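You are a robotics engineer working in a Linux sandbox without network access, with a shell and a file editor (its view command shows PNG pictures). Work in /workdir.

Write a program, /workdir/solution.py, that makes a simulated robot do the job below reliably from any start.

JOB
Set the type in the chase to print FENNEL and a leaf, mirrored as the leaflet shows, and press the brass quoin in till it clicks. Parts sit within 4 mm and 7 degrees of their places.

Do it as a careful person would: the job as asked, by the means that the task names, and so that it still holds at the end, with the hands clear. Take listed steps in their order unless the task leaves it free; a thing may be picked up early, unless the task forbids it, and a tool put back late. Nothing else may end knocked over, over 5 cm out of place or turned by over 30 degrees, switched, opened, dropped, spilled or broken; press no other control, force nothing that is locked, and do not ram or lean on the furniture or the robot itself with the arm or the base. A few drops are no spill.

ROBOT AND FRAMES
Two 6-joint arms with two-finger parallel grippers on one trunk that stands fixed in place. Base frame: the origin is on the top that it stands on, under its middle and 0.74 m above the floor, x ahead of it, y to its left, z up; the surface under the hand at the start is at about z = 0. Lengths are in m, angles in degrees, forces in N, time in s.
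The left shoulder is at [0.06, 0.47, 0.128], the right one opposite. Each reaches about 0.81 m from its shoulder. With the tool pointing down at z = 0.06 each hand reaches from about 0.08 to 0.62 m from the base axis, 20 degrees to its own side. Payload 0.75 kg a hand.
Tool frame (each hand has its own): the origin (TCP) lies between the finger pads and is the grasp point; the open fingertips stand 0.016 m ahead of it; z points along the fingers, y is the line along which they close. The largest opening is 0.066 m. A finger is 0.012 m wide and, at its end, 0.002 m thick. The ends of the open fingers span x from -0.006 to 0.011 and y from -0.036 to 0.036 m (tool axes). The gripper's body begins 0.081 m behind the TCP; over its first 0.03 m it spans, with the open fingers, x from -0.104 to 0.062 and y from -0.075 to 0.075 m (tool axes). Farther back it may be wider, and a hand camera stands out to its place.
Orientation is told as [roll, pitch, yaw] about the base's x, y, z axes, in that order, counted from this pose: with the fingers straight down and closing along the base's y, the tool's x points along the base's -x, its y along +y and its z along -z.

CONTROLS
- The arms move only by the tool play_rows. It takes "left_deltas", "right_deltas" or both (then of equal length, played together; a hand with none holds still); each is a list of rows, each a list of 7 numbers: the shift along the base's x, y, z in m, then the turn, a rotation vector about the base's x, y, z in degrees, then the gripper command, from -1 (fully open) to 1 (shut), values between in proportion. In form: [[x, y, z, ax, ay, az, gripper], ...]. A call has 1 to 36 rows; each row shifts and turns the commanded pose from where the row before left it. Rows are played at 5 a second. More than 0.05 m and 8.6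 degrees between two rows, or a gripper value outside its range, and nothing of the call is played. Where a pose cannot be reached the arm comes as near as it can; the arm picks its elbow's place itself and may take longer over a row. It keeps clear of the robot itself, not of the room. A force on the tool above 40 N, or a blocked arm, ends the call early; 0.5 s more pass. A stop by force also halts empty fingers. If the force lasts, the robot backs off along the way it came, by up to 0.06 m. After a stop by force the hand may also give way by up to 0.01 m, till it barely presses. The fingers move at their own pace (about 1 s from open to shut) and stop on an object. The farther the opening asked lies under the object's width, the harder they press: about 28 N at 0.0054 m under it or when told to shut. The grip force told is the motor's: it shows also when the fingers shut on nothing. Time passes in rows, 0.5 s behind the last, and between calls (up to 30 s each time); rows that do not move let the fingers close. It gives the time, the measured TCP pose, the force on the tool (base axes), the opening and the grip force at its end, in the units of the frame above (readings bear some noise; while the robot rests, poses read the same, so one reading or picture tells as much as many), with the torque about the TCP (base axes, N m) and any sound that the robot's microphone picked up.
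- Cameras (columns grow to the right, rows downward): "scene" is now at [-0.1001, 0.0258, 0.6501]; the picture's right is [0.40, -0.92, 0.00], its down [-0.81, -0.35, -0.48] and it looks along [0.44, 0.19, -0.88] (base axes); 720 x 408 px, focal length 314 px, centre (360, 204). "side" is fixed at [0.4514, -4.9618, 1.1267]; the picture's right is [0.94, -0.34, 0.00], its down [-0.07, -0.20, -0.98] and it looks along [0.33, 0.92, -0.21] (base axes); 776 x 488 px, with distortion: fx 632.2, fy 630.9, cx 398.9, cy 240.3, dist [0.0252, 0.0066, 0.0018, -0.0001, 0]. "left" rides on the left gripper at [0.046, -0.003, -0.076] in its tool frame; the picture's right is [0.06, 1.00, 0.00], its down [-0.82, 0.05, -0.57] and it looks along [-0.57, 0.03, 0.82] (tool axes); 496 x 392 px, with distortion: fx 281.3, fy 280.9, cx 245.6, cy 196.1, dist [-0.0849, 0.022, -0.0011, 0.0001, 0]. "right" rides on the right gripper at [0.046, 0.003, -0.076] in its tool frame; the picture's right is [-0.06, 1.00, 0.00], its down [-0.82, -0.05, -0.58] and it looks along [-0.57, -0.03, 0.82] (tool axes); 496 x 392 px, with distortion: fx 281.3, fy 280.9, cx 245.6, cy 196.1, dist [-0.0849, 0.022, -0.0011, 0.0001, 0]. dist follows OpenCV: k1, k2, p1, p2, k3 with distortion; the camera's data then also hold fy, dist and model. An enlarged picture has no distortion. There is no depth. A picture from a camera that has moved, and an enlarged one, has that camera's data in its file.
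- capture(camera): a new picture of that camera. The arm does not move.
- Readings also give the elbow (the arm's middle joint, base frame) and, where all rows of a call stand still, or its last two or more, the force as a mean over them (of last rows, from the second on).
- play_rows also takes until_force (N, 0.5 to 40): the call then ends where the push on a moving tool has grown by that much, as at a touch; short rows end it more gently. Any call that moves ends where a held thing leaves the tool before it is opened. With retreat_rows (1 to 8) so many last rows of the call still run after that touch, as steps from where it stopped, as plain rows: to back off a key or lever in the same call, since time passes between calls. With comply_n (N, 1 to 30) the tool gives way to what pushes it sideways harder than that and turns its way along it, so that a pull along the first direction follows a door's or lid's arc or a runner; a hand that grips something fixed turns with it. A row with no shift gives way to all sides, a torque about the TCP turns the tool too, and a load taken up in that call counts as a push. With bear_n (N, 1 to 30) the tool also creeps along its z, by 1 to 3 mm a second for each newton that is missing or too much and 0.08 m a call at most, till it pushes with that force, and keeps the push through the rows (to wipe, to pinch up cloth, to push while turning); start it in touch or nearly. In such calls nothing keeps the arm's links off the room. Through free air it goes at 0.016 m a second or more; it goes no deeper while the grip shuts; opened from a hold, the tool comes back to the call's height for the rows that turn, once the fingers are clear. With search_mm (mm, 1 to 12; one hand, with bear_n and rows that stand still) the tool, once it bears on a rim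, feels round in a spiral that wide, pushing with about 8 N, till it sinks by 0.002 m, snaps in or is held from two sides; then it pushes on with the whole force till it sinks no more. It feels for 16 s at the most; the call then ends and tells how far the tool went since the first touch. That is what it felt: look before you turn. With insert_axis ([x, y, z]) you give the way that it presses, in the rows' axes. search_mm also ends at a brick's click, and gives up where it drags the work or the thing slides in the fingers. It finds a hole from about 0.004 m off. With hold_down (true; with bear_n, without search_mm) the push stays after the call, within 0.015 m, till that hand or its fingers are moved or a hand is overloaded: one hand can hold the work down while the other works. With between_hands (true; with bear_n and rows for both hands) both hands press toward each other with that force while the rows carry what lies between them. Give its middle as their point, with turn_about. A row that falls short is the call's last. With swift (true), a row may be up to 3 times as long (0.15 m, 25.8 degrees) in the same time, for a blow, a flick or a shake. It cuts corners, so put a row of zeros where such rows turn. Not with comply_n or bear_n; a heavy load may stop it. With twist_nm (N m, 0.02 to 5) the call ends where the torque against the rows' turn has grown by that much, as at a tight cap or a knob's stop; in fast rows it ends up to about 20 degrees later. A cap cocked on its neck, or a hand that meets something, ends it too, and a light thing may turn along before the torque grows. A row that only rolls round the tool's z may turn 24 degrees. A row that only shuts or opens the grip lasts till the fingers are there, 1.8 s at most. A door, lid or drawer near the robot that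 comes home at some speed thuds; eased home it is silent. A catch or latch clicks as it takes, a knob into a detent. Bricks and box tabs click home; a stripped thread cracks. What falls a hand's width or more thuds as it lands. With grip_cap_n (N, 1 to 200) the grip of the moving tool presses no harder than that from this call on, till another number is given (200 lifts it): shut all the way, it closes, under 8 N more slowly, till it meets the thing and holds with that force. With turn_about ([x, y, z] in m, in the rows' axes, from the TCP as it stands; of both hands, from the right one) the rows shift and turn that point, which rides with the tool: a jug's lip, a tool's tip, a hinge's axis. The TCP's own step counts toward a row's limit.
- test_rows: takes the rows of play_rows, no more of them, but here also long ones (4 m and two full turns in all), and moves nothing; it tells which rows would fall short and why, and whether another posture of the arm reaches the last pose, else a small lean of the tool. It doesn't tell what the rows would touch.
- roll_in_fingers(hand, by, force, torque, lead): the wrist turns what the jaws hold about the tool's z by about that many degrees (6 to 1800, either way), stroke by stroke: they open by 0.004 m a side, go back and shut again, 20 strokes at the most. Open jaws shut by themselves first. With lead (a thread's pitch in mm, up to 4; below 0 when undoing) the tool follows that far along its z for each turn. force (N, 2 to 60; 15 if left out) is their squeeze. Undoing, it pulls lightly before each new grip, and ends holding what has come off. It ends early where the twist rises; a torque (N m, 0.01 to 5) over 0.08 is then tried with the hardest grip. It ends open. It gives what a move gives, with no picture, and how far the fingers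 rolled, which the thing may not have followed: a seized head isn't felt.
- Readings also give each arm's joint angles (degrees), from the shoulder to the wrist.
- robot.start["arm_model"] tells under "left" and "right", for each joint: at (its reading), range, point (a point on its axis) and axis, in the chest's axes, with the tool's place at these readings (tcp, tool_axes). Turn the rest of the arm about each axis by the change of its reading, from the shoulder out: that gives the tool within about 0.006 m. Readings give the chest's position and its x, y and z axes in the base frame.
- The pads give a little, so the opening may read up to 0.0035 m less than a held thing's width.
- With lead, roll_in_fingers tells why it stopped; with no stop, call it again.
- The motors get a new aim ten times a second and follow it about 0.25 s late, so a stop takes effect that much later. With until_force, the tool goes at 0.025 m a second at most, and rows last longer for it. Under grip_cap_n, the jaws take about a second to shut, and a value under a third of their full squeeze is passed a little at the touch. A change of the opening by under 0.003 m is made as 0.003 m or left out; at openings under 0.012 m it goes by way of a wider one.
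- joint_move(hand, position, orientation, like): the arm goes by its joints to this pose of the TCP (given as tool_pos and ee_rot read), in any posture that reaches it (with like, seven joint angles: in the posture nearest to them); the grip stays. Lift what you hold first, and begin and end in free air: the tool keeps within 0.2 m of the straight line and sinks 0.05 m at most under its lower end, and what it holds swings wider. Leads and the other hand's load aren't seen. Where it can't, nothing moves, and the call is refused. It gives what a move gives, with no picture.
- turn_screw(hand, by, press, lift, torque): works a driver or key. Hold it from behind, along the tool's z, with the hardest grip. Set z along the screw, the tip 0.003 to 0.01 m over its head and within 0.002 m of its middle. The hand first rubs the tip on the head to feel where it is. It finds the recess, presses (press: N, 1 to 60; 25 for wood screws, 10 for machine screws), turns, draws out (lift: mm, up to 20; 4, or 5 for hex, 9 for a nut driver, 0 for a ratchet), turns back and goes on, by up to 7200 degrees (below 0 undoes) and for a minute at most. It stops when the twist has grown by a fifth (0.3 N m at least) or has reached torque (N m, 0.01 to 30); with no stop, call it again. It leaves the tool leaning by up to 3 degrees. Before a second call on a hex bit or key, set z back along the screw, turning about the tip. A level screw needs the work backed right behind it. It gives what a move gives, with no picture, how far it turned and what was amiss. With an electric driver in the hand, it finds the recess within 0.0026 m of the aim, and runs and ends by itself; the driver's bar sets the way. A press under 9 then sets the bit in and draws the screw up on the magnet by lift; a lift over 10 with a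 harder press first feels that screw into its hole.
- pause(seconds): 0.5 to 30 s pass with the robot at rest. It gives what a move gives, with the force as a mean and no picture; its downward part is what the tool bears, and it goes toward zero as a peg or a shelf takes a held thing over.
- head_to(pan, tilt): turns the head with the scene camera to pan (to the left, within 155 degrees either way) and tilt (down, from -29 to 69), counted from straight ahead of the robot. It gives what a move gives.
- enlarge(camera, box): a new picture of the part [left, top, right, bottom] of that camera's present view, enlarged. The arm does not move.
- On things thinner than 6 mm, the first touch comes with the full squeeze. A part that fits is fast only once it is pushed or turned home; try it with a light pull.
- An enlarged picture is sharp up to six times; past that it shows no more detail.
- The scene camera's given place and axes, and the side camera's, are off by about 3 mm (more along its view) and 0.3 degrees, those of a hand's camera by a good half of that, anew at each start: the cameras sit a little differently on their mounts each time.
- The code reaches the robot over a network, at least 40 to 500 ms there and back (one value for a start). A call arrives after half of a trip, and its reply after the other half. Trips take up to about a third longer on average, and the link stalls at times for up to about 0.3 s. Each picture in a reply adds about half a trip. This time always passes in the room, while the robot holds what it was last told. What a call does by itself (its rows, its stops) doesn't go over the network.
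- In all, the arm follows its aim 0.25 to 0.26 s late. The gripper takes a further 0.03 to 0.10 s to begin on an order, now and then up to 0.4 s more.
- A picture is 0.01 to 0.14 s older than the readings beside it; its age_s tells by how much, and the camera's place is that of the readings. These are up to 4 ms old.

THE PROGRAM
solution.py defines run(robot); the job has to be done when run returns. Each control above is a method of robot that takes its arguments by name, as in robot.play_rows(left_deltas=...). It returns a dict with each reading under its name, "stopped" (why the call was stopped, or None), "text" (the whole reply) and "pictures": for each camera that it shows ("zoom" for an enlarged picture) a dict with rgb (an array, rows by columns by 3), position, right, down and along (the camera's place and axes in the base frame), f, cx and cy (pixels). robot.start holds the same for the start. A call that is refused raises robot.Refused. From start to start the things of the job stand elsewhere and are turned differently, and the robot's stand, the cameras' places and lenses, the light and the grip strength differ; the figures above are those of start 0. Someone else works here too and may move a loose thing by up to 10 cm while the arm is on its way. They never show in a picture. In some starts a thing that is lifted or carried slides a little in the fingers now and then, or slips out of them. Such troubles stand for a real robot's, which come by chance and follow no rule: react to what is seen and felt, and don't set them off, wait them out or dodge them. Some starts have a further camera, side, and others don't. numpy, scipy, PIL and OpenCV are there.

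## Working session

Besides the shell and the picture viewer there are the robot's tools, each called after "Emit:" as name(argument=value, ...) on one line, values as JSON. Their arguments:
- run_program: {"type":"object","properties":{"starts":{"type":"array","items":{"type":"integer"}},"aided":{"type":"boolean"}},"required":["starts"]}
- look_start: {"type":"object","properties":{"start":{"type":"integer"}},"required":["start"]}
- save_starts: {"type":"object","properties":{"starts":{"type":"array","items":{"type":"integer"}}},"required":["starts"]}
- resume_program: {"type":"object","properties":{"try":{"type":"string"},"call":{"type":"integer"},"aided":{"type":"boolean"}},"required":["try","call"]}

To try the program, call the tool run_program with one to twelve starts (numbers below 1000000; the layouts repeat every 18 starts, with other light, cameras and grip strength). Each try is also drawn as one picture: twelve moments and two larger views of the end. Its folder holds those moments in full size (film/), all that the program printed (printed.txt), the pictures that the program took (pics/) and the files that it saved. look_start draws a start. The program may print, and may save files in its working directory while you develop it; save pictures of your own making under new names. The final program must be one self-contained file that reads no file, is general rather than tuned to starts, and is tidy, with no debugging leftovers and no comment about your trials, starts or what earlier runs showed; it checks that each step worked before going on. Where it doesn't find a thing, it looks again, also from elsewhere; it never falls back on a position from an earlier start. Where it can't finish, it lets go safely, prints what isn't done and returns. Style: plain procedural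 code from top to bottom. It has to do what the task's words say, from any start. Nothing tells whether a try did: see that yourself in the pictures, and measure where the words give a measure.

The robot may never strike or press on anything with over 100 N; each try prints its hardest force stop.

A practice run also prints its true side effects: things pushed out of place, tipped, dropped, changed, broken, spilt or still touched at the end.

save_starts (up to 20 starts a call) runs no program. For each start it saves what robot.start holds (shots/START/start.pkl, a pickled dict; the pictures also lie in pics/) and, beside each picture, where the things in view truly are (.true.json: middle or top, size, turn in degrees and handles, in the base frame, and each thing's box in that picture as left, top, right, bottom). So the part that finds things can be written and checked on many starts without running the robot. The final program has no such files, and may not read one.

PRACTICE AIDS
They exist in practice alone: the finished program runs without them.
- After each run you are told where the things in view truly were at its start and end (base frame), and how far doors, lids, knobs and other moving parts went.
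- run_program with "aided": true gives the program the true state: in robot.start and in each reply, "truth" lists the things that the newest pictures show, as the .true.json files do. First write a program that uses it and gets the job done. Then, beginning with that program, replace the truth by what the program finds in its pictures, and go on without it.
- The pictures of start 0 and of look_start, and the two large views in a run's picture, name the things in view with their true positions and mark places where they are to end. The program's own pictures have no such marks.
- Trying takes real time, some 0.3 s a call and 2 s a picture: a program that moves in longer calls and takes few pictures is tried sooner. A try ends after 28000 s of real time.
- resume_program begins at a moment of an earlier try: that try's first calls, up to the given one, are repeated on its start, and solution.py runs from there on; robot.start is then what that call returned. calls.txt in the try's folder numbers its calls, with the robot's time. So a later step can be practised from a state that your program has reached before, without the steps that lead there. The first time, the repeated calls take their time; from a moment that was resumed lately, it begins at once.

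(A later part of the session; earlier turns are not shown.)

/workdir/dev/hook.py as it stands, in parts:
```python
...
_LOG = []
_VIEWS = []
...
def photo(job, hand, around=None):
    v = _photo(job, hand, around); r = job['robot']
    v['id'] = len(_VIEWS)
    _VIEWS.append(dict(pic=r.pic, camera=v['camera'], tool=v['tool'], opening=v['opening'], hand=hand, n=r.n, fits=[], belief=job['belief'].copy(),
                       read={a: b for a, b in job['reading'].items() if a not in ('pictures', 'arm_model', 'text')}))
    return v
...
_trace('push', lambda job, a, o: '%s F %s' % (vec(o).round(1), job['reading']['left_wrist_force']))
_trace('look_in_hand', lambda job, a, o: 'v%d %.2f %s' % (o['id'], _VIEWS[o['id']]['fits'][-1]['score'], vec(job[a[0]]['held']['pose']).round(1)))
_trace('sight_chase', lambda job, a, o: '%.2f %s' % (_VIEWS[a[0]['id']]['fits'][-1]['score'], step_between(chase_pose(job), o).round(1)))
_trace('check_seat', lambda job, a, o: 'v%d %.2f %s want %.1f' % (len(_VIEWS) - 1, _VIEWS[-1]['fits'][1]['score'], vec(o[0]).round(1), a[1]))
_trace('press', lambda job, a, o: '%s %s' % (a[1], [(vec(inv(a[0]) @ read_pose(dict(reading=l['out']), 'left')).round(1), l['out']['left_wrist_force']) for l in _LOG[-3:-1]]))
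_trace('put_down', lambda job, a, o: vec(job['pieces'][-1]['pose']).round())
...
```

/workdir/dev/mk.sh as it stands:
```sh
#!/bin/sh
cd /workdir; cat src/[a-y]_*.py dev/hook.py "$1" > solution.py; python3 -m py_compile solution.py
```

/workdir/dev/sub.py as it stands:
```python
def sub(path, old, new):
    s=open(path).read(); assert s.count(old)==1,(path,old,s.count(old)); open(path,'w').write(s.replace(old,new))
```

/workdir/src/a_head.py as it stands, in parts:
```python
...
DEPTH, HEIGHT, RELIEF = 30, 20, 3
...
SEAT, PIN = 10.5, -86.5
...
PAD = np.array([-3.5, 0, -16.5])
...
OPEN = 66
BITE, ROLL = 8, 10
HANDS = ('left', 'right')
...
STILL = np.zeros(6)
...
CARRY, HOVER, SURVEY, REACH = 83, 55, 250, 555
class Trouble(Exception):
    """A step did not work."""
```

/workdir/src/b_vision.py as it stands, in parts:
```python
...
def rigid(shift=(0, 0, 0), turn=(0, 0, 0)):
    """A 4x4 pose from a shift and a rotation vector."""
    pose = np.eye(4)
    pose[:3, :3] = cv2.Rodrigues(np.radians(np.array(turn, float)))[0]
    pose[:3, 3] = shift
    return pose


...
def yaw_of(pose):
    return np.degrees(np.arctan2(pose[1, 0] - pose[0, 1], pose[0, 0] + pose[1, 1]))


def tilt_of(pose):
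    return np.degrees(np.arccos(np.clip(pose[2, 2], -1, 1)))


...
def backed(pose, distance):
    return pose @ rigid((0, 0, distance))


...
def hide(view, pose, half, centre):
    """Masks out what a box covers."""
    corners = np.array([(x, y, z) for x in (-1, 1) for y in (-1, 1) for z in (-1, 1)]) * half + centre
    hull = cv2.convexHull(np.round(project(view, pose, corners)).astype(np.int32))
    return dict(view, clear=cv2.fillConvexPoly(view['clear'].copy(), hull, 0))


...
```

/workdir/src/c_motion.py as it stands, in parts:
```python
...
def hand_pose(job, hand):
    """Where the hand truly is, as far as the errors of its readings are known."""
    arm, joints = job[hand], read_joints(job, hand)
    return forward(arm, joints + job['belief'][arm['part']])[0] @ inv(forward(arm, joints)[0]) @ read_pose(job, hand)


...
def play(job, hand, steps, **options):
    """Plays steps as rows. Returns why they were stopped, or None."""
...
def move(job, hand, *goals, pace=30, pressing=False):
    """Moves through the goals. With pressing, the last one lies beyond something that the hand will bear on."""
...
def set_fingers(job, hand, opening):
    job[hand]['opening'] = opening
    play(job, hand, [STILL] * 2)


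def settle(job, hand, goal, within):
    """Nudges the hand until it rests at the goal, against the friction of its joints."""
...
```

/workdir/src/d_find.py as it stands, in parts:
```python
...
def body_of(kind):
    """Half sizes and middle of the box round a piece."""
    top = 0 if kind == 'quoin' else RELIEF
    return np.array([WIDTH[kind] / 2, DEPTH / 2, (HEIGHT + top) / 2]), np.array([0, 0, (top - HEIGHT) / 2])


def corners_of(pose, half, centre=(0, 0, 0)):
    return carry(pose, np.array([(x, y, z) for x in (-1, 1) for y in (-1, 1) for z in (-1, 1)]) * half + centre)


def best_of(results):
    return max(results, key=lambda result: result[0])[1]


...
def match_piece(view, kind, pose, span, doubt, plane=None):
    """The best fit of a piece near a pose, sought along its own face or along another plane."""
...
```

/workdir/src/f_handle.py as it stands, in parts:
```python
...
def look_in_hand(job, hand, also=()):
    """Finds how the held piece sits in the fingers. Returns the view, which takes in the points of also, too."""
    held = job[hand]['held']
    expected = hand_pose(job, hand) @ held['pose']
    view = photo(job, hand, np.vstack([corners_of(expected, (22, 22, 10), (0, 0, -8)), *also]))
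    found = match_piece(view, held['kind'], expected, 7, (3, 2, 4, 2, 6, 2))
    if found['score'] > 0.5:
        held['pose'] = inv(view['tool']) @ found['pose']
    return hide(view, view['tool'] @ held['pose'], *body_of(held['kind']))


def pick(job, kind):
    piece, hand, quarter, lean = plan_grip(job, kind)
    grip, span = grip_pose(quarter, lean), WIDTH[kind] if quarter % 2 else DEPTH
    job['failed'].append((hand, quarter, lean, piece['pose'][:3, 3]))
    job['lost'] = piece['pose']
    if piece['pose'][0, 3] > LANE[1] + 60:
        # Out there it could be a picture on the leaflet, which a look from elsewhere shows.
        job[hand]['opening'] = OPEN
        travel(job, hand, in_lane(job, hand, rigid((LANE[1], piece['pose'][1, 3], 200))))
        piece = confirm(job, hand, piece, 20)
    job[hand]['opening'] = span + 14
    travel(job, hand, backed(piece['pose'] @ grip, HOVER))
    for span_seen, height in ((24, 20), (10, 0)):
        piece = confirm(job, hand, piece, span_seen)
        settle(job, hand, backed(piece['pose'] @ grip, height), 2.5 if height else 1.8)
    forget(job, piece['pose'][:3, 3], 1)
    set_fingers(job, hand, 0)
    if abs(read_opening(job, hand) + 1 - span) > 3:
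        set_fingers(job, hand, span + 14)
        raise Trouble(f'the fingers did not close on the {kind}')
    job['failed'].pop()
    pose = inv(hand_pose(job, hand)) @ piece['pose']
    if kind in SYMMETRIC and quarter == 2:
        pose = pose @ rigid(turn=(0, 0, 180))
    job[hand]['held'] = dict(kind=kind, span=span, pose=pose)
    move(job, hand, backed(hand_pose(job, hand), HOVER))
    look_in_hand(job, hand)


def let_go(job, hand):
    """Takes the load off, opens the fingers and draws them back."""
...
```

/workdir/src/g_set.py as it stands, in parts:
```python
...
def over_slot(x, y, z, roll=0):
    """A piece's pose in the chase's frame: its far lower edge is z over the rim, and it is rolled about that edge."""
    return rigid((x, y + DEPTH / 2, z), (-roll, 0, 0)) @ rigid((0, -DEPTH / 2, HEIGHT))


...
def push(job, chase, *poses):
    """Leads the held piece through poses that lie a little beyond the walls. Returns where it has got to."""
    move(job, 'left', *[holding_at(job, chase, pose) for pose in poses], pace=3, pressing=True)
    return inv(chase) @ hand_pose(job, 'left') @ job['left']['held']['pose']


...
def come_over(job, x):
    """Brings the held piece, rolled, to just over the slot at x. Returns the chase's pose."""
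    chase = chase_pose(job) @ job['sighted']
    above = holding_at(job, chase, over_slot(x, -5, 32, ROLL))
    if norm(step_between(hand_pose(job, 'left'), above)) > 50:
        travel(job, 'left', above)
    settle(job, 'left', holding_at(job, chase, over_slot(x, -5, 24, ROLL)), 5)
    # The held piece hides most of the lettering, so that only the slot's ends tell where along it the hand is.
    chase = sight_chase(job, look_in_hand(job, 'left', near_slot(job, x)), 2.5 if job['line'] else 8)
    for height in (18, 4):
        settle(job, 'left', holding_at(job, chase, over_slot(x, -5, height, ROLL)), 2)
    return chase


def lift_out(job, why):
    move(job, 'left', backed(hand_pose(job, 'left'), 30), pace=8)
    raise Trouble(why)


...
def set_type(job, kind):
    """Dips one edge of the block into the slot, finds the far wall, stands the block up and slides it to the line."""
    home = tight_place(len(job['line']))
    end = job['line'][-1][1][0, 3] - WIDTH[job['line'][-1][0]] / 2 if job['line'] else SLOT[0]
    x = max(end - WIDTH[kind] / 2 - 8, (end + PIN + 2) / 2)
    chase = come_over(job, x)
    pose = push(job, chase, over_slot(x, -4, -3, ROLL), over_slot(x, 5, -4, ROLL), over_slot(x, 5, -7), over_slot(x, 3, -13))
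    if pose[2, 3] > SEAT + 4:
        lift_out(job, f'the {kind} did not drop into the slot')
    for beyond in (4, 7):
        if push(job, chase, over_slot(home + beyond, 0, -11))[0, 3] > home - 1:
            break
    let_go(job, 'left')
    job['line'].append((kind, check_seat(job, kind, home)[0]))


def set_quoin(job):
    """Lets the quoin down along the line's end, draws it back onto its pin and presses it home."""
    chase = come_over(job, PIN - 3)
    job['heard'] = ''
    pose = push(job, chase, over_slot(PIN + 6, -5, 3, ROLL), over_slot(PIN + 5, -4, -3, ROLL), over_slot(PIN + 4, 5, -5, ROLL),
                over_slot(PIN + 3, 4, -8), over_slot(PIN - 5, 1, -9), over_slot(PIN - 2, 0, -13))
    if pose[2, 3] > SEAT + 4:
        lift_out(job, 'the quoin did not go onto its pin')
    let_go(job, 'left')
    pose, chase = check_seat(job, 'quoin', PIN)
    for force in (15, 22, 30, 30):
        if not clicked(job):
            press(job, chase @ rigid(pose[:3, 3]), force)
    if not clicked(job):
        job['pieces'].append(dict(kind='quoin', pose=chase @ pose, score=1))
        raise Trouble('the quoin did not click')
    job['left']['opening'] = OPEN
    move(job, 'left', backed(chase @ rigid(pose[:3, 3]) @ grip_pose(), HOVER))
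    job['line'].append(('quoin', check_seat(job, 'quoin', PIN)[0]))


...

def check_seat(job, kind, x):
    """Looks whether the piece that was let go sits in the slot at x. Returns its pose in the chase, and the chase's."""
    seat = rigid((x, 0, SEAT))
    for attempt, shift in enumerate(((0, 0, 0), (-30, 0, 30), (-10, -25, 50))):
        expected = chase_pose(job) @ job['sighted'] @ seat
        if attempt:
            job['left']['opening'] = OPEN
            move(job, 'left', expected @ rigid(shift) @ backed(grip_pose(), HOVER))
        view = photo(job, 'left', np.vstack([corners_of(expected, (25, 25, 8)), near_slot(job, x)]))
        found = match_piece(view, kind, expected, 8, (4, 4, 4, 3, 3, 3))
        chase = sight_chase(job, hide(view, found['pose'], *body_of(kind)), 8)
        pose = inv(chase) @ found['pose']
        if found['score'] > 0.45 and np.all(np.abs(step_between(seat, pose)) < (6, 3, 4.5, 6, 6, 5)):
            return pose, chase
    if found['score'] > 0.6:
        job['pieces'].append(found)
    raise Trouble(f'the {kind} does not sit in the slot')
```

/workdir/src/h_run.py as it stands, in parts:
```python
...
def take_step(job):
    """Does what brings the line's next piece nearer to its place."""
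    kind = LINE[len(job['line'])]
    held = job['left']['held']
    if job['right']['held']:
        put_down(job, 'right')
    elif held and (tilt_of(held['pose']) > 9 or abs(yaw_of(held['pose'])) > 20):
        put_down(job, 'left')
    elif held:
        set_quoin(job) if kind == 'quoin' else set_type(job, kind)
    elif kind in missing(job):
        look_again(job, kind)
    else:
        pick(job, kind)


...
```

View /tmp/a.png

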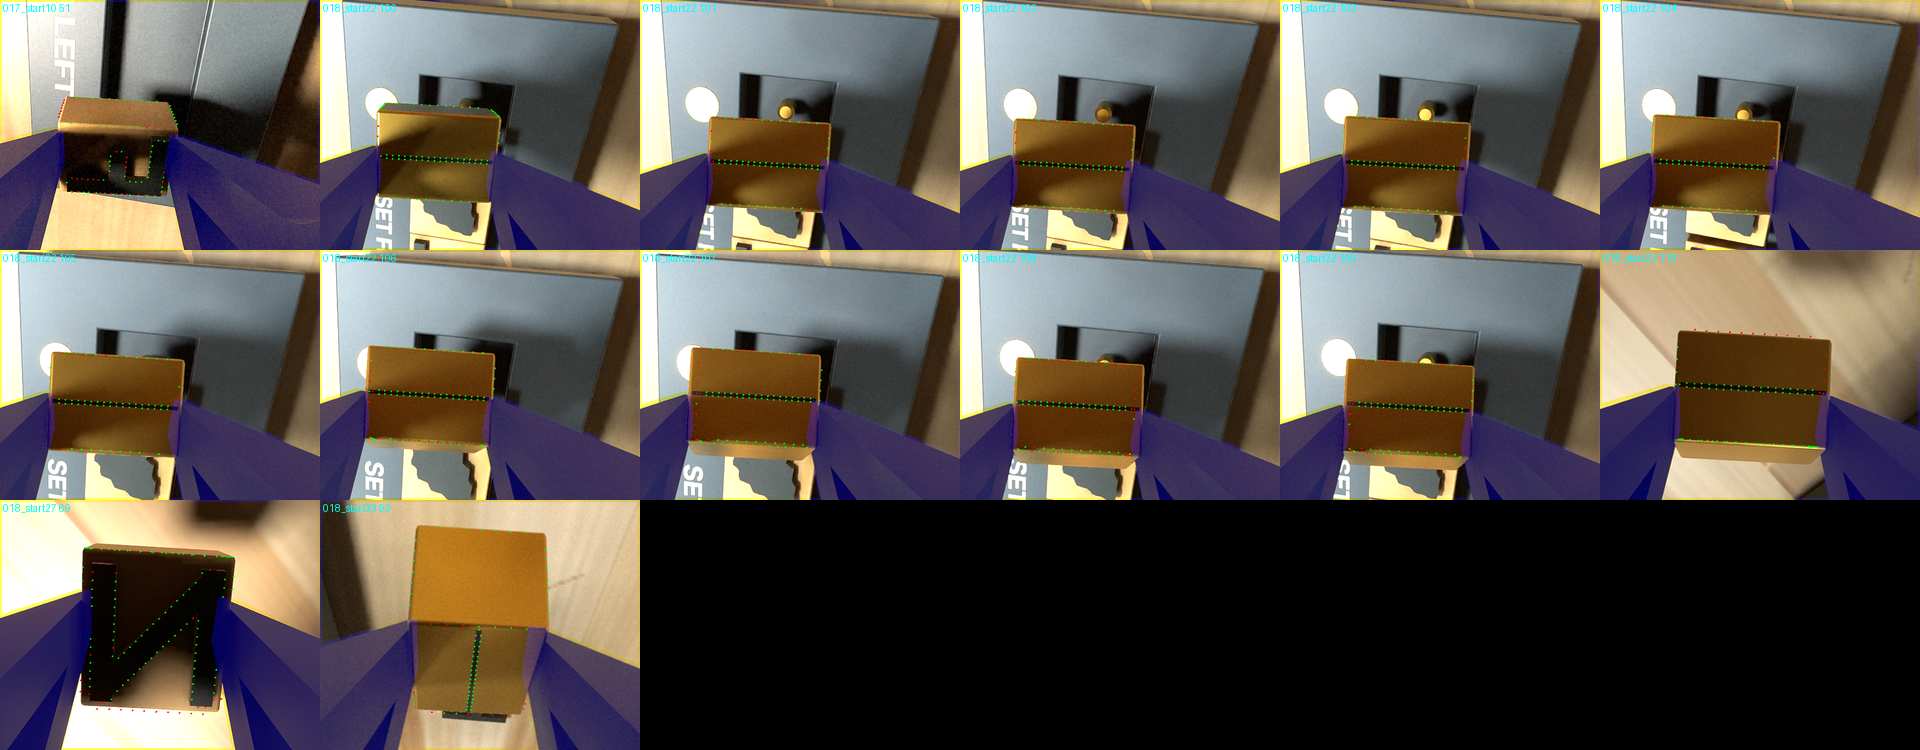

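```bash
cd /workdir && python3 - <<'E'
exec(open('dev/sub.py').read())
sub('src/a_head.py',"BITE, ROLL = 8, 10","BITE, ROLL = 10, 10")
sub('src/f_handle.py','''    held = job[hand]['held']
    expected = hand_pose(job, hand) @ held['pose']
    view = photo(job, hand, np.vstack([corners_of(expected, (22, 22, 10), (0, 0, -8)), *also]))
    found = match_piece(view, held['kind'], expected, 7, (3, 2, 4, 2, 6, 2))
    if found['score'] > 0.5:
        held['pose'] = inv(view['tool']) @ found['pose']
    return hide(view, view['tool'] @ held['pose'], *body_of(held['kind']))
''','''    held, tool = job[hand]['held'], hand_pose(job, hand)
    view = photo(job, hand, np.vstack([corners_of(tool @ held['pose'], (22, 22, 10), (0, 0, -8)), *also]))
    doubt = (3, 2, 4, 2, 6, 2) if held['span'] == DEPTH else (2, 3, 4, 6, 2, 2)
    fits = [(0.5, held['pose'])]
    # It may have slid down and swung about the line between the fingertips.
    for swing in (0, 12, -12, 24, -24, 36, -36):
        guess = rigid(PAD - (0, 0, 3 if swing else 0), (0, swing, 0)) @ rigid(-PAD) @ held['pose']
        found = match_piece(view, held['kind'], tool @ guess, 8, doubt, tool @ rigid(guess[:3, 3]))
        pose = inv(tool) @ found['pose']
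        fits.append((found['score'] - 0.05 * abs(pose[1, 3]) - 0.002 * abs(swing), pose))
        if fits[-1][0] > 0.78:
            break
    held['pose'] = best_of(fits)
    return hide(view, tool @ held['pose'], *body_of(held['kind']))


def bite_of(held):
    """How far the fingertips reach down the sides of the held piece."""
    return held['pose'][2, 3] - PAD[2]


def fit_to_set(held):
    return tilt_of(held['pose']) < 9 and abs(yaw_of(held['pose'])) < 20 and bite_of(held) > 3.5 and held['misses'] < 2
''')
sub('src/f_handle.py',"dict(kind=kind, span=span, pose=pose)","dict(kind=kind, span=span, pose=pose, misses=0)")
sub('src/h_run.py',"held and (tilt_of(held['pose']) > 9 or abs(yaw_of(held['pose'])) > 20):","held and not fit_to_set(held):")
sub('src/g_set.py','''    for height in (18, 4):
''','''    if not fit_to_set(job['left']['held']):
        raise Trouble('the piece has shifted in the fingers')
    for height in (18, 4):
''')
sub('src/g_set.py','''def lift_out(job, why):
''','''def lowest(job):
    """How far the held piece can go under the rim until it meets the slot's floor or the fingertips meet the rim."""
    return max(SEAT, bite_of(job['left']['held']) + 0.5) - HEIGHT


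def lift_out(job, why):
    job['left']['held']['misses'] += 1
''')
sub('src/g_set.py','''    pose = push(job, chase, over_slot(x, -4, -3, ROLL), over_slot(x, 5, -4, ROLL), over_slot(x, 5, -7), over_slot(x, 3, -13))
    if pose[2, 3] > SEAT + 4:
''','''    low = lowest(job)
    pose = push(job, chase, over_slot(x, -4, -4.5, ROLL), over_slot(x, 5, -5, ROLL), over_slot(x, 5, -7), over_slot(x, 3, low - 3))
    if pose[2, 3] > low + HEIGHT + 4:
''')
sub('src/g_set.py',"over_slot(home + beyond, 0, -11)","over_slot(home + beyond, 0, low - 0.5)")
s=open('src/g_set.py').read()
a=s.index("    job['heard'] = ''\n"); b=s.index("def check_seat")
s=s[:a]+'''    low, job['heard'] = lowest(job), ''
    pose = push(job, chase, over_slot(PIN + 6, -5, 3, ROLL), over_slot(PIN + 5, -4, -4, ROLL), over_slot(PIN + 4, 5, -5, ROLL),
                over_slot(PIN + 3, 4, -7), over_slot(PIN - 5, 1, low + 0.5), over_slot(PIN - 2, 0, low - 3))
    if pose[2, 3] > low + HEIGHT + 3.5:
        lift_out(job, 'the quoin did not go onto its pin')
    let_go(job, 'left')
    pose, chase = check_seat(job, 'quoin', PIN)
    for force in (15, 22, 30, 30):
        if not clicked(job):
            press(job, chase @ rigid((PIN, 0, SEAT + 1)), force)
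            pose, chase = check_seat(job, 'quoin', PIN)
    if not clicked(job):
        job['pieces'].append(dict(kind='quoin', pose=chase @ pose, score=1))
        raise Trouble('the quoin did not click')
    job['line'].append(('quoin', pose))


def clicked(job):
    """Whether the quoin was heard to click, and not to pop off since."""
    return max(job['heard'].rfind('snap'), job['heard'].rfind('click')) > job['heard'].rfind('pop')


def press(job, top, force):
    """Presses down on a point with the tips of the shut fingers, and takes the hand back."""
    touch = top @ rigid(-PAD)
    set_fingers(job, 'left', 0)
    settle(job, 'left', backed(touch, 8), 1.5)
    move(job, 'left', backed(touch, -2), pace=3, pressing=True)
    play(job, 'left', [STILL] * 15, bear_n=force)
    job['left']['lag'] = np.zeros(6)
    move(job, 'left', backed(touch, 20), pace=3)
    job['left']['opening'] = OPEN
    move(job, 'left', backed(touch, HOVER - BITE))


'''+s[b:]
s=s.replace("< (6, 3, 4.5, 6, 6, 5))","< (6, 3, 5, 6, 6, 5))")
open('src/g_set.py','w').write(s)
sub('dev/hook.py',"for l in _LOG[-3:-1]","for l in _LOG[-4:-2]")
sub('dev/hook.py',"'v%d %.2f %s' % (o['id'], _VIEWS[o['id']]['fits'][-1]['score'],","'v%d %.2f %s' % (o['id'], max(f['score'] for f in _VIEWS[o['id']]['fits']),")
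print('ok')
E
sh dev/mk.sh dev/full.py && echo built; cat > dev/names.py <<'E'
import ast,sys,builtins
t=ast.parse(open(sys.argv[1]).read())
defined=set(dir(builtins)); used={}
for n in ast.walk(t):
    if isinstance(n,(ast.FunctionDef,ast.ClassDef)): defined.add(n.name)
    elif isinstance(n,ast.arg): defined.add(n.arg)
    elif isinstance(n,ast.alias): defined.add((n.asname or n.name).split('.')[0])
    elif isinstance(n,ast.ExceptHandler): defined.add(n.name)
    elif isinstance(n,ast.Name):
        if isinstance(n.ctx,ast.Store): defined.add(n.id)
        else: used[n.id]=1
print('undefined',[u for u in used if u not in defined])
print('unused',[d for d in defined if d not in used and d not in dir(builtins) and d not in('run','_')])
E
cat src/[a-y]_*.py > /tmp/final.py; python3 dev/names.py /tmp/final.py
```

```text
ok
built
undefined []
unused ['stepped']
```

```bash
cd /workdir && ls && wc -l src/*.py && cat src/a_head.py src/b_vision.py
```

```text
__pycache__
dev
pics
runs
shots
solution.py
src
start0
   64 src/a_head.py
  265 src/b_vision.py
  267 src/c_motion.py
   80 src/d_find.py
  140 src/e_survey.py
  144 src/f_handle.py
  135 src/g_set.py
   48 src/h_run.py
 1143 total
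"""Sets FENNEL and a leaf in the chase, from right to left, and presses the quoin home.

Lengths are in mm and angles in degrees, except in the calls to the robot.
"""
from itertools import product

import cv2
import numpy as np
from numpy.linalg import inv, norm
from scipy.spatial.transform import Rotation

# The pieces. In a piece's frame x runs along the line, y to the letter's top and z up.
LINE = ('F', 'E', 'N', 'N', 'E', 'L', 'leaf', 'quoin')
WIDTH = {'F': 20, 'E': 22, 'N': 27.5, 'L': 17.8, 'leaf': 33, 'quoin': 22, 'T': 25, 'H': 30}
DEPTH, HEIGHT, RELIEF = 30, 20, 3
SYMMETRIC = ('N', 'quoin')
GLYPH = {
    'F': [(3.8, -12.5), (7.8, -12.5), (7.8, 12.5), (-7.8, 12.5), (-7.8, 8.45), (3.8, 8.45),
          (3.8, 2.5), (-4.4, 2.5), (-4.4, -1.55), (3.8, -1.55)],
    'E': [(-9.05, -12.5), (9.05, -12.5), (9.05, 12.5), (-9.05, 12.5), (-9.05, 8.45), (5, 8.45),
          (5, 2.5), (-4.8, 2.5), (-4.8, -1.55), (5, -1.55), (5, -8.45), (-9.05, -8.45)],
    'N': [(-11.55, -12.5), (-7.5, -12.5), (-7.5, -11.25), (7.5, 5.1), (7.5, -12.5), (11.55, -12.5),
          (11.55, 12.5), (7.5, 12.5), (7.5, 11.25), (-7.5, -5.1), (-7.5, 12.5), (-11.55, 12.5)],
    'L': [(-6.85, -12.5), (6.85, -12.5), (6.85, 12.5), (2.8, 12.5), (2.8, -8.45), (-6.85, -8.45)],
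    'T': [(-2, -12.5), (2, -12.5), (2, 8.45), (10.3, 8.45), (10.3, 12.5), (-10.3, 12.5), (-10.3, 8.45), (-2, 8.45)],
    'H': [(-12.9, -12.5), (-8.8, -12.5), (-8.8, -1.55), (8.8, -1.55), (8.8, -12.5), (12.9, -12.5),
          (12.9, 12.5), (8.8, 12.5), (8.8, 2.5), (-8.8, 2.5), (-8.8, 12.5), (-12.9, 12.5)],
    'leaf': [(10.8, 9.3), (8.5, 9.7), (6.4, 9.2), (3.7, 9.5), (1.2, 8), (-2.7, 7.9), (-4.7, 5.4), (-7.9, 4.9),
             (-8.6, 4.2), (-9.3, 1.5), (-11.5, 0.2), (-11.7, -3), (-12.4, -5.5), (-11.2, -9.1), (-10, -10),
             (-7.4, -11.3), (-5.3, -10.8), (-3, -11.5), (-1.6, -11.3), (-0.7, -9.9), (0.4, -9.3), (2, -9.3),
             (3.4, -8.7), (4.5, -5.4), (7.4, -3.7), (8, -0.2), (9.9, 2), (10.3, 5.2), (11.1, 6.7), (11.1, 8.6)],
}

# The chase: half sizes of its outline and its slot, the height of its rim, and what is printed on it.
CHASE, SLOT, RIM, PRINT = (117.9, 42), (97.7, 15.6), 20, 0.1
# How far a seated piece's shoulder stands over the rim, and where along the slot the quoin's pin is.
SEAT, PIN = 10.5, -86.5
DOT = (-86.5, -29, 6)
TEXT_BAND, STEM = (-32.4, -25.5), 1.5
TEXT_STEMS = (-42.15, -33.65, -26.6, -20.35, -5.45, 0.35, 5.65, 12.95, 23.4, 27.9, 32.35, 41.4, 56.1, 62.4, 68.95, 76.8)

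# The hand. Its frame is the tool frame turned upright: with the fingers down, z is up and the camera is at -x.
# FINGER is the outline of a fingertip as that camera sees it, y counted from the pad.
FINGER = [(-11.15, 9.7, -1.24), (-8.15, 2.65, -16.76), (-8.3, 0, -16.55), (1.23, -0.08, -16.5), (7.21, 1.6, -0.35)]
PAD = np.array([-3.5, 0, -16.5])
BODY = np.array([(x, y, 81) for x in (-62, 104) for y in (-75, 75)])
OPEN = 66
BITE, ROLL = 10, 10
HANDS = ('left', 'right')

# Cues for edges: rising warmth (red over blue), rising lightness, or any contrast.
WARM, LIGHT, ANY = 0, 1, 2
STILL = np.zeros(6)
# How far each joint trails its command when it moves, for its friction.
LAG = np.array([0.2, 1.1, 0.27, 0.42, 0.35, 0.36])

# Long moves keep to this strip of x, clear of the arms' bases, the head's pole and the leaflet.
LANE = (255, 290)
CARRY, HOVER, SURVEY, REACH = 83, 55, 250, 555


class Trouble(Exception):
    """A step did not work."""



# ---------------------------------------------------------------- poses

def rigid(shift=(0, 0, 0), turn=(0, 0, 0)):
    """A 4x4 pose from a shift and a rotation vector."""
    pose = np.eye(4)
    pose[:3, :3] = cv2.Rodrigues(np.radians(np.array(turn, float)))[0]
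    pose[:3, 3] = shift
    return pose


def turn_of(matrix):
    return Rotation.from_matrix(matrix[:3, :3]).as_rotvec(degrees=True)


def yaw_of(pose):
    return np.degrees(np.arctan2(pose[1, 0] - pose[0, 1], pose[0, 0] + pose[1, 1]))


def tilt_of(pose):
    return np.degrees(np.arccos(np.clip(pose[2, 2], -1, 1)))


def step_between(start, end):
    """The shift and the turn, both in base axes, that lead from one pose to another."""
    return np.r_[end[:3, 3] - start[:3, 3], turn_of(end[:3, :3] @ start[:3, :3].T)]


def stepped(pose, step):
    moved = rigid(turn=step[3:]) @ pose
    moved[:3, 3] = pose[:3, 3] + step[:3]
    return moved


def backed(pose, distance):
    return pose @ rigid((0, 0, distance))


def carry(pose, points):
    return np.asarray(points, float) @ pose[:3, :3].T + pose[:3, 3]


def wrap(angle):
    return (angle + 180) % 360 - 180


# ---------------------------------------------------------------- edge models
# A model has a row for each point on an edge: place, direction, cue.
# The cue's value rises to the right of the direction, as the camera sees it.

def edge(start, end, cue, spacing=1.5):
    start, end = np.array(start, float), np.array(end, float)
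    length = norm(end - start)
    count = max(1, int(length / spacing))
    along = (np.arange(count)[:, None] + 1) / (count + 1)
    return np.c_[start + along * (end - start), np.tile(np.r_[(end - start) / length, cue], (count, 1))]


def loop(corners, height, cue, spacing=1.5):
    corners = [(x, y, height) for x, y in corners]
    return np.vstack([edge(a, b, cue, spacing) for a, b in zip(corners, corners[1:] + corners[:1])])


def rectangle(half_x, half_y):
    return [(-half_x, -half_y), (half_x, -half_y), (half_x, half_y), (-half_x, half_y)]


def box_edges(half, centre, eye):
    """The edges of a box that bound it as seen from eye, and the edges of its top."""
    rows = []
    for axis in range(3):
        i, j = (axis + 1) % 3, (axis + 2) % 3
        for side_i in (-1, 1):
            for side_j in (-1, 1):
                middle, way = np.array(centre, float), np.zeros(3)
                middle[i] += side_i * half[i]
                middle[j] += side_j * half[j]
                way[axis] = half[axis] - 1
                sees_i = side_i * (eye[i] - centre[i]) > half[i]
                sees_j = side_j * (eye[j] - centre[j]) > half[j]
                if sees_i != sees_j or middle[2] > centre[2]:
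                    rows.append(edge(middle - way, middle + way, ANY, 2.5))
    return np.vstack(rows)


def piece_model(kind, eye):
    """A piece in its own frame: the origin is in the middle of its shoulder, z is up."""
    body = box_edges(np.array([WIDTH[kind], DEPTH, HEIGHT]) / 2 - 0.15, (0, 0, -HEIGHT / 2), eye)
    if kind == 'quoin':
        return np.vstack([body, loop(rectangle(0.4, 14.1), 0, LIGHT)])
    return np.vstack([body, loop(GLYPH[kind], RELIEF, WARM)])


def chase_model(eye):
    """The chase in its own frame: the origin is in the middle of the slot, level with the rim."""
    rim = loop(rectangle(*CHASE), -0.5, WARM, 2)
    outward = np.c_[rim[:, 4], -rim[:, 3]]
    rim = rim[((eye[:2] - rim[:, :2]) * outward).sum(1) < 0]
    around = np.radians(np.arange(360, 0, -15))
    dot = loop(np.c_[np.cos(around), np.sin(around)] * DOT[2] + DOT[:2], PRINT, WARM)
    rows = [rim, dot, loop(rectangle(*SLOT), 0, LIGHT, 3)]
    low, high = TEXT_BAND
    for x in TEXT_STEMS:
        rows.append(edge((x - STEM / 2, low, PRINT), (x - STEM / 2, high, PRINT), LIGHT))
        rows.append(edge((x + STEM / 2, high, PRINT), (x + STEM / 2, low, PRINT), LIGHT))
    return np.vstack(rows)


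def finger_corners(opening, side):
    return (np.array(FINGER) + (0, opening / 2, 0)) * (1, side, 1)


def finger_model(opening):
    rows = []
    for side in (1, -1):
        back, outer, near, far, inner = finger_corners(opening, side)
        for a, b in ((back, outer), (near, far), (far, inner)):
            rows.append(edge(*((a, b) if side > 0 else (b, a)), LIGHT, 0.8))
    return np.vstack(rows)


# ---------------------------------------------------------------- pictures

def project(view, pose, points):
    seen = carry(inv(view['camera']) @ pose, points)
    return seen[..., :2] / np.maximum(seen[..., 2:], 1) * view['focal'] + view['centre']


def eye_in(view, pose):
    return (inv(pose) @ view['camera'])[:3, 3]


def pixels_per_mm(view, pose):
    return view['focal'][0] / max(20, norm(eye_in(view, pose)))


def slopes(cues, blur, clear):
    """Gradients of warmth and of lightness, each in units of its own grain."""
    smooth = cv2.GaussianBlur(cues, (0, 0), blur)
    field = np.dstack([cv2.Sobel(smooth[..., c], cv2.CV_32F, *way) / 8 for c in (0, 1) for way in ((1, 0), (0, 1))])
    for c, floor in ((0, 0.004), (2, 0.008)):
        field[..., c:c + 2] /= floor + np.median(np.r_[0, np.hypot(field[..., c], field[..., c + 1])[clear > 0]])
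    return field


def make_view(picture, camera, tool, opening):
    """A picture without distortion, with its cues and with the fingers masked out."""
    focal = np.array([picture['f'], picture.get('fy', picture['f'])])
    centre = np.array([picture['cx'], picture['cy']])
    rgb = np.ascontiguousarray(picture['rgb'], np.uint8)
    if 'dist' in picture:
        lens = np.array([[focal[0], 0, centre[0]], [0, focal[1], centre[1]], [0, 0, 1]])
        rgb = cv2.undistort(rgb, lens, np.array(picture['dist'], float))
    level = np.log(cv2.GaussianBlur(rgb.astype(np.float32), (0, 0), 0.6) + 12)
    cues = np.dstack([level[..., 0] - level[..., 2], level.mean(2)])
    view = dict(camera=camera, tool=tool, opening=opening, focal=focal, centre=centre, cues=cues)
    clear = np.zeros(rgb.shape[:2], np.uint8)
    clear[3:-3, 3:-3] = 1
    for side in (1, -1):
        back, outer, near, far, inner = project(view, tool, finger_corners(opening - 1, side) - (0.5, 0, 0.5))
        wedge = [outer + 60 * (back - outer), outer, near, far, far + 60 * (inner - far)]
        cv2.fillPoly(clear, [np.round(wedge).astype(np.int32)], 0)
    return dict(view, clear=clear, slopes=slopes(cues, 0.8, clear))


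def hide(view, pose, half, centre):
    """Masks out what a box covers."""
    corners = np.array([(x, y, z) for x in (-1, 1) for y in (-1, 1) for z in (-1, 1)]) * half + centre
    hull = cv2.convexHull(np.round(project(view, pose, corners)).astype(np.int32))
    return dict(view, clear=cv2.fillConvexPoly(view['clear'].copy(), hull, 0))


def sample(image, places):
    return cv2.remap(image, np.ascontiguousarray(places, np.float32), None, cv2.INTER_LINEAR)


def lay_over(view, pose, model):
    """The model's points in the picture, and the normals of their edges."""
    places = project(view, pose, model[:, :3])
    way = project(view, pose, model[:, :3] + 0.1 * model[:, 3:6]) - places
    way /= norm(way, axis=1, keepdims=True) + 1e-9
    return places, np.c_[-way[:, 1], way[:, 0]]


def find_edges(view, pose, model, reach):
    """Looks across each model edge for the picture's edge, as far as reach pixels."""
    places, normals = lay_over(view, pose, model)
    steps = np.linspace(-reach - 1, reach + 1, int(4 * reach) + 5)
    across = places[:, None] + steps[:, None] * normals[:, None]
    field = np.mean([sample(view['slopes'], across + k * normals[:, None, ::-1] * (1, -1)) for k in (-1.5, 0, 1.5)], 0)
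    warm, light = (field[..., c] * normals[:, :1] + field[..., c + 1] * normals[:, 1:] for c in (0, 2))
    strength = np.maximum(np.choose(model[:, 6:].astype(int), [warm, light, np.hypot(warm, light)]), 0)
    peaks = (strength[:, 1:-1] >= strength[:, :-2]) & (strength[:, 1:-1] > strength[:, 2:])
    merit = peaks * strength[:, 1:-1] * np.exp(-0.5 * (steps[1:-1] / reach) ** 2)
    best = merit.argmax(1) + 1
    before, top, after = (strength[np.arange(len(best)), best + k] for k in (-1, 0, 1))
    offset = steps[best] + (steps[1] - steps[0]) * np.clip((after - before) / (4 * top - 2 * before - 2 * after + 1e-6), -1, 1)
    visible = sample(view['clear'], places[:, None])[:, 0] > 0
    trust = visible * (merit.max(1) > 0) * top ** 2 / (top ** 2 + 6)
    return places + offset[:, None] * normals, normals, trust, visible


def fit(view, pose, model_for, doubt, reach=2.0, prior=None):
    """Refines a pose on the picture's edges. doubt is how far off it may be, in its own axes.

    Returns the pose, its covariance, how much of the model was seen, and as score the share of that which agrees.
    """
    prior = pose if prior is None else prior
    stiffness = np.diag(1 / np.array(doubt, float) ** 2)
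    scale = pixels_per_mm(view, pose)
    fine = max(1.5, 0.4 * scale)
    for span in np.geomspace(max(fine, reach * scale), fine, 5).tolist() + [fine]:
        model = model_for(eye_in(view, pose))
        found, normals, trust, visible = find_edges(view, pose, model, span)
        for _ in range(3):
            def misses(trial):
                return ((project(view, trial, model[:, :3]) - found) * normals).sum(1)
            miss = misses(pose)
            slope = np.array([misses(pose @ rigid(d[:3], d[3:])) - miss for d in np.eye(6) * 0.01]).T / 0.01
            weight = trust / (1 + (miss / (0.3 * span)) ** 2) ** 2 / (0.6 * span) ** 2
            drift = inv(prior) @ pose
            certainty = slope.T @ (slope * weight[:, None]) + stiffness
            step = -np.linalg.solve(certainty, slope.T @ (weight * miss) + stiffness @ np.r_[drift[:3, 3], turn_of(drift)])
            pose = pose @ rigid(step[:3], step[3:])
    agree = trust / (1 + (miss / (0.6 * fine)) ** 4)
    return dict(pose=pose, score=agree.sum() / max(1, visible.sum()), seen=visible.sum(), share=visible.mean(), spread=inv(certainty))


def flatten(view, plane, size, grain):
    """The cues and the mask as they lie on the xy plane of a pose, size cells to each side of its origin."""
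    cells = np.arange(-size, size + 1) * grain
    x, y = np.meshgrid(cells, cells)
    places = project(view, plane, np.dstack([x, y, 0 * x]))
    blur = max(0.3, 0.4 * grain * pixels_per_mm(view, plane))
    clear = cv2.erode(sample(view['clear'], places), np.ones((3, 3)))
    return sample(cv2.GaussianBlur(view['cues'], (0, 0), blur), places), clear


def search(view, plane, trials, span, grain=0.8):
    """Slides each (pose, model) of trials along a plane by up to span. Returns the best (score, pose) of each."""
    eye = eye_in(view, plane)

    def on_plane(pose, points):
        points = carry(inv(plane) @ pose, points)
        return np.clip((eye + (points - eye) * eye[2] / (eye[2] - points[:, 2:])) / grain, -300, 300) @ (1, 1j, 0)

    laid = [(on_plane(pose, model[:, :3]), on_plane(pose, model[:, :3] + 0.1 * model[:, 3:6])) for pose, model in trials]
    radius = int(span / grain)
    size = radius + int(max(np.abs(places).max() for places, _ in laid)) + 2
    cues, clear = flatten(view, plane, size, grain)
    warm, light = np.moveaxis(slopes(cues, 0.8, clear).view(np.complex64) * clear[..., None], 2, 0)
    fields = np.array([warm / (abs(warm) + 3), light / (abs(light) + 3),
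                       (warm ** 2 + light ** 2) / (abs(warm) ** 2 + abs(light) ** 2 + 12)])
    windows = np.lib.stride_tricks.sliding_window_view(fields, (2 * radius + 1,) * 2, axis=(1, 2))
    results = []
    for (pose, model), (places, ahead) in zip(trials, laid):
        cue = model[:, 6].astype(int)
        normals = (-1j * (ahead - places) / (abs(ahead - places) + 1e-9)) ** np.where(cue == ANY, 2, 1)
        rows, columns = np.round([places.imag, places.real]).astype(int) + size - radius
        votes = np.tensordot(normals.conj().astype(np.complex64), windows[cue, rows, columns], 1).real / len(cue)
        row, column = np.unravel_index(votes.argmax(), votes.shape)
        shift = plane[:3, :2] @ (column - radius, row - radius) * grain
        results.append((votes.max(), rigid(shift) @ pose))
    return results
```

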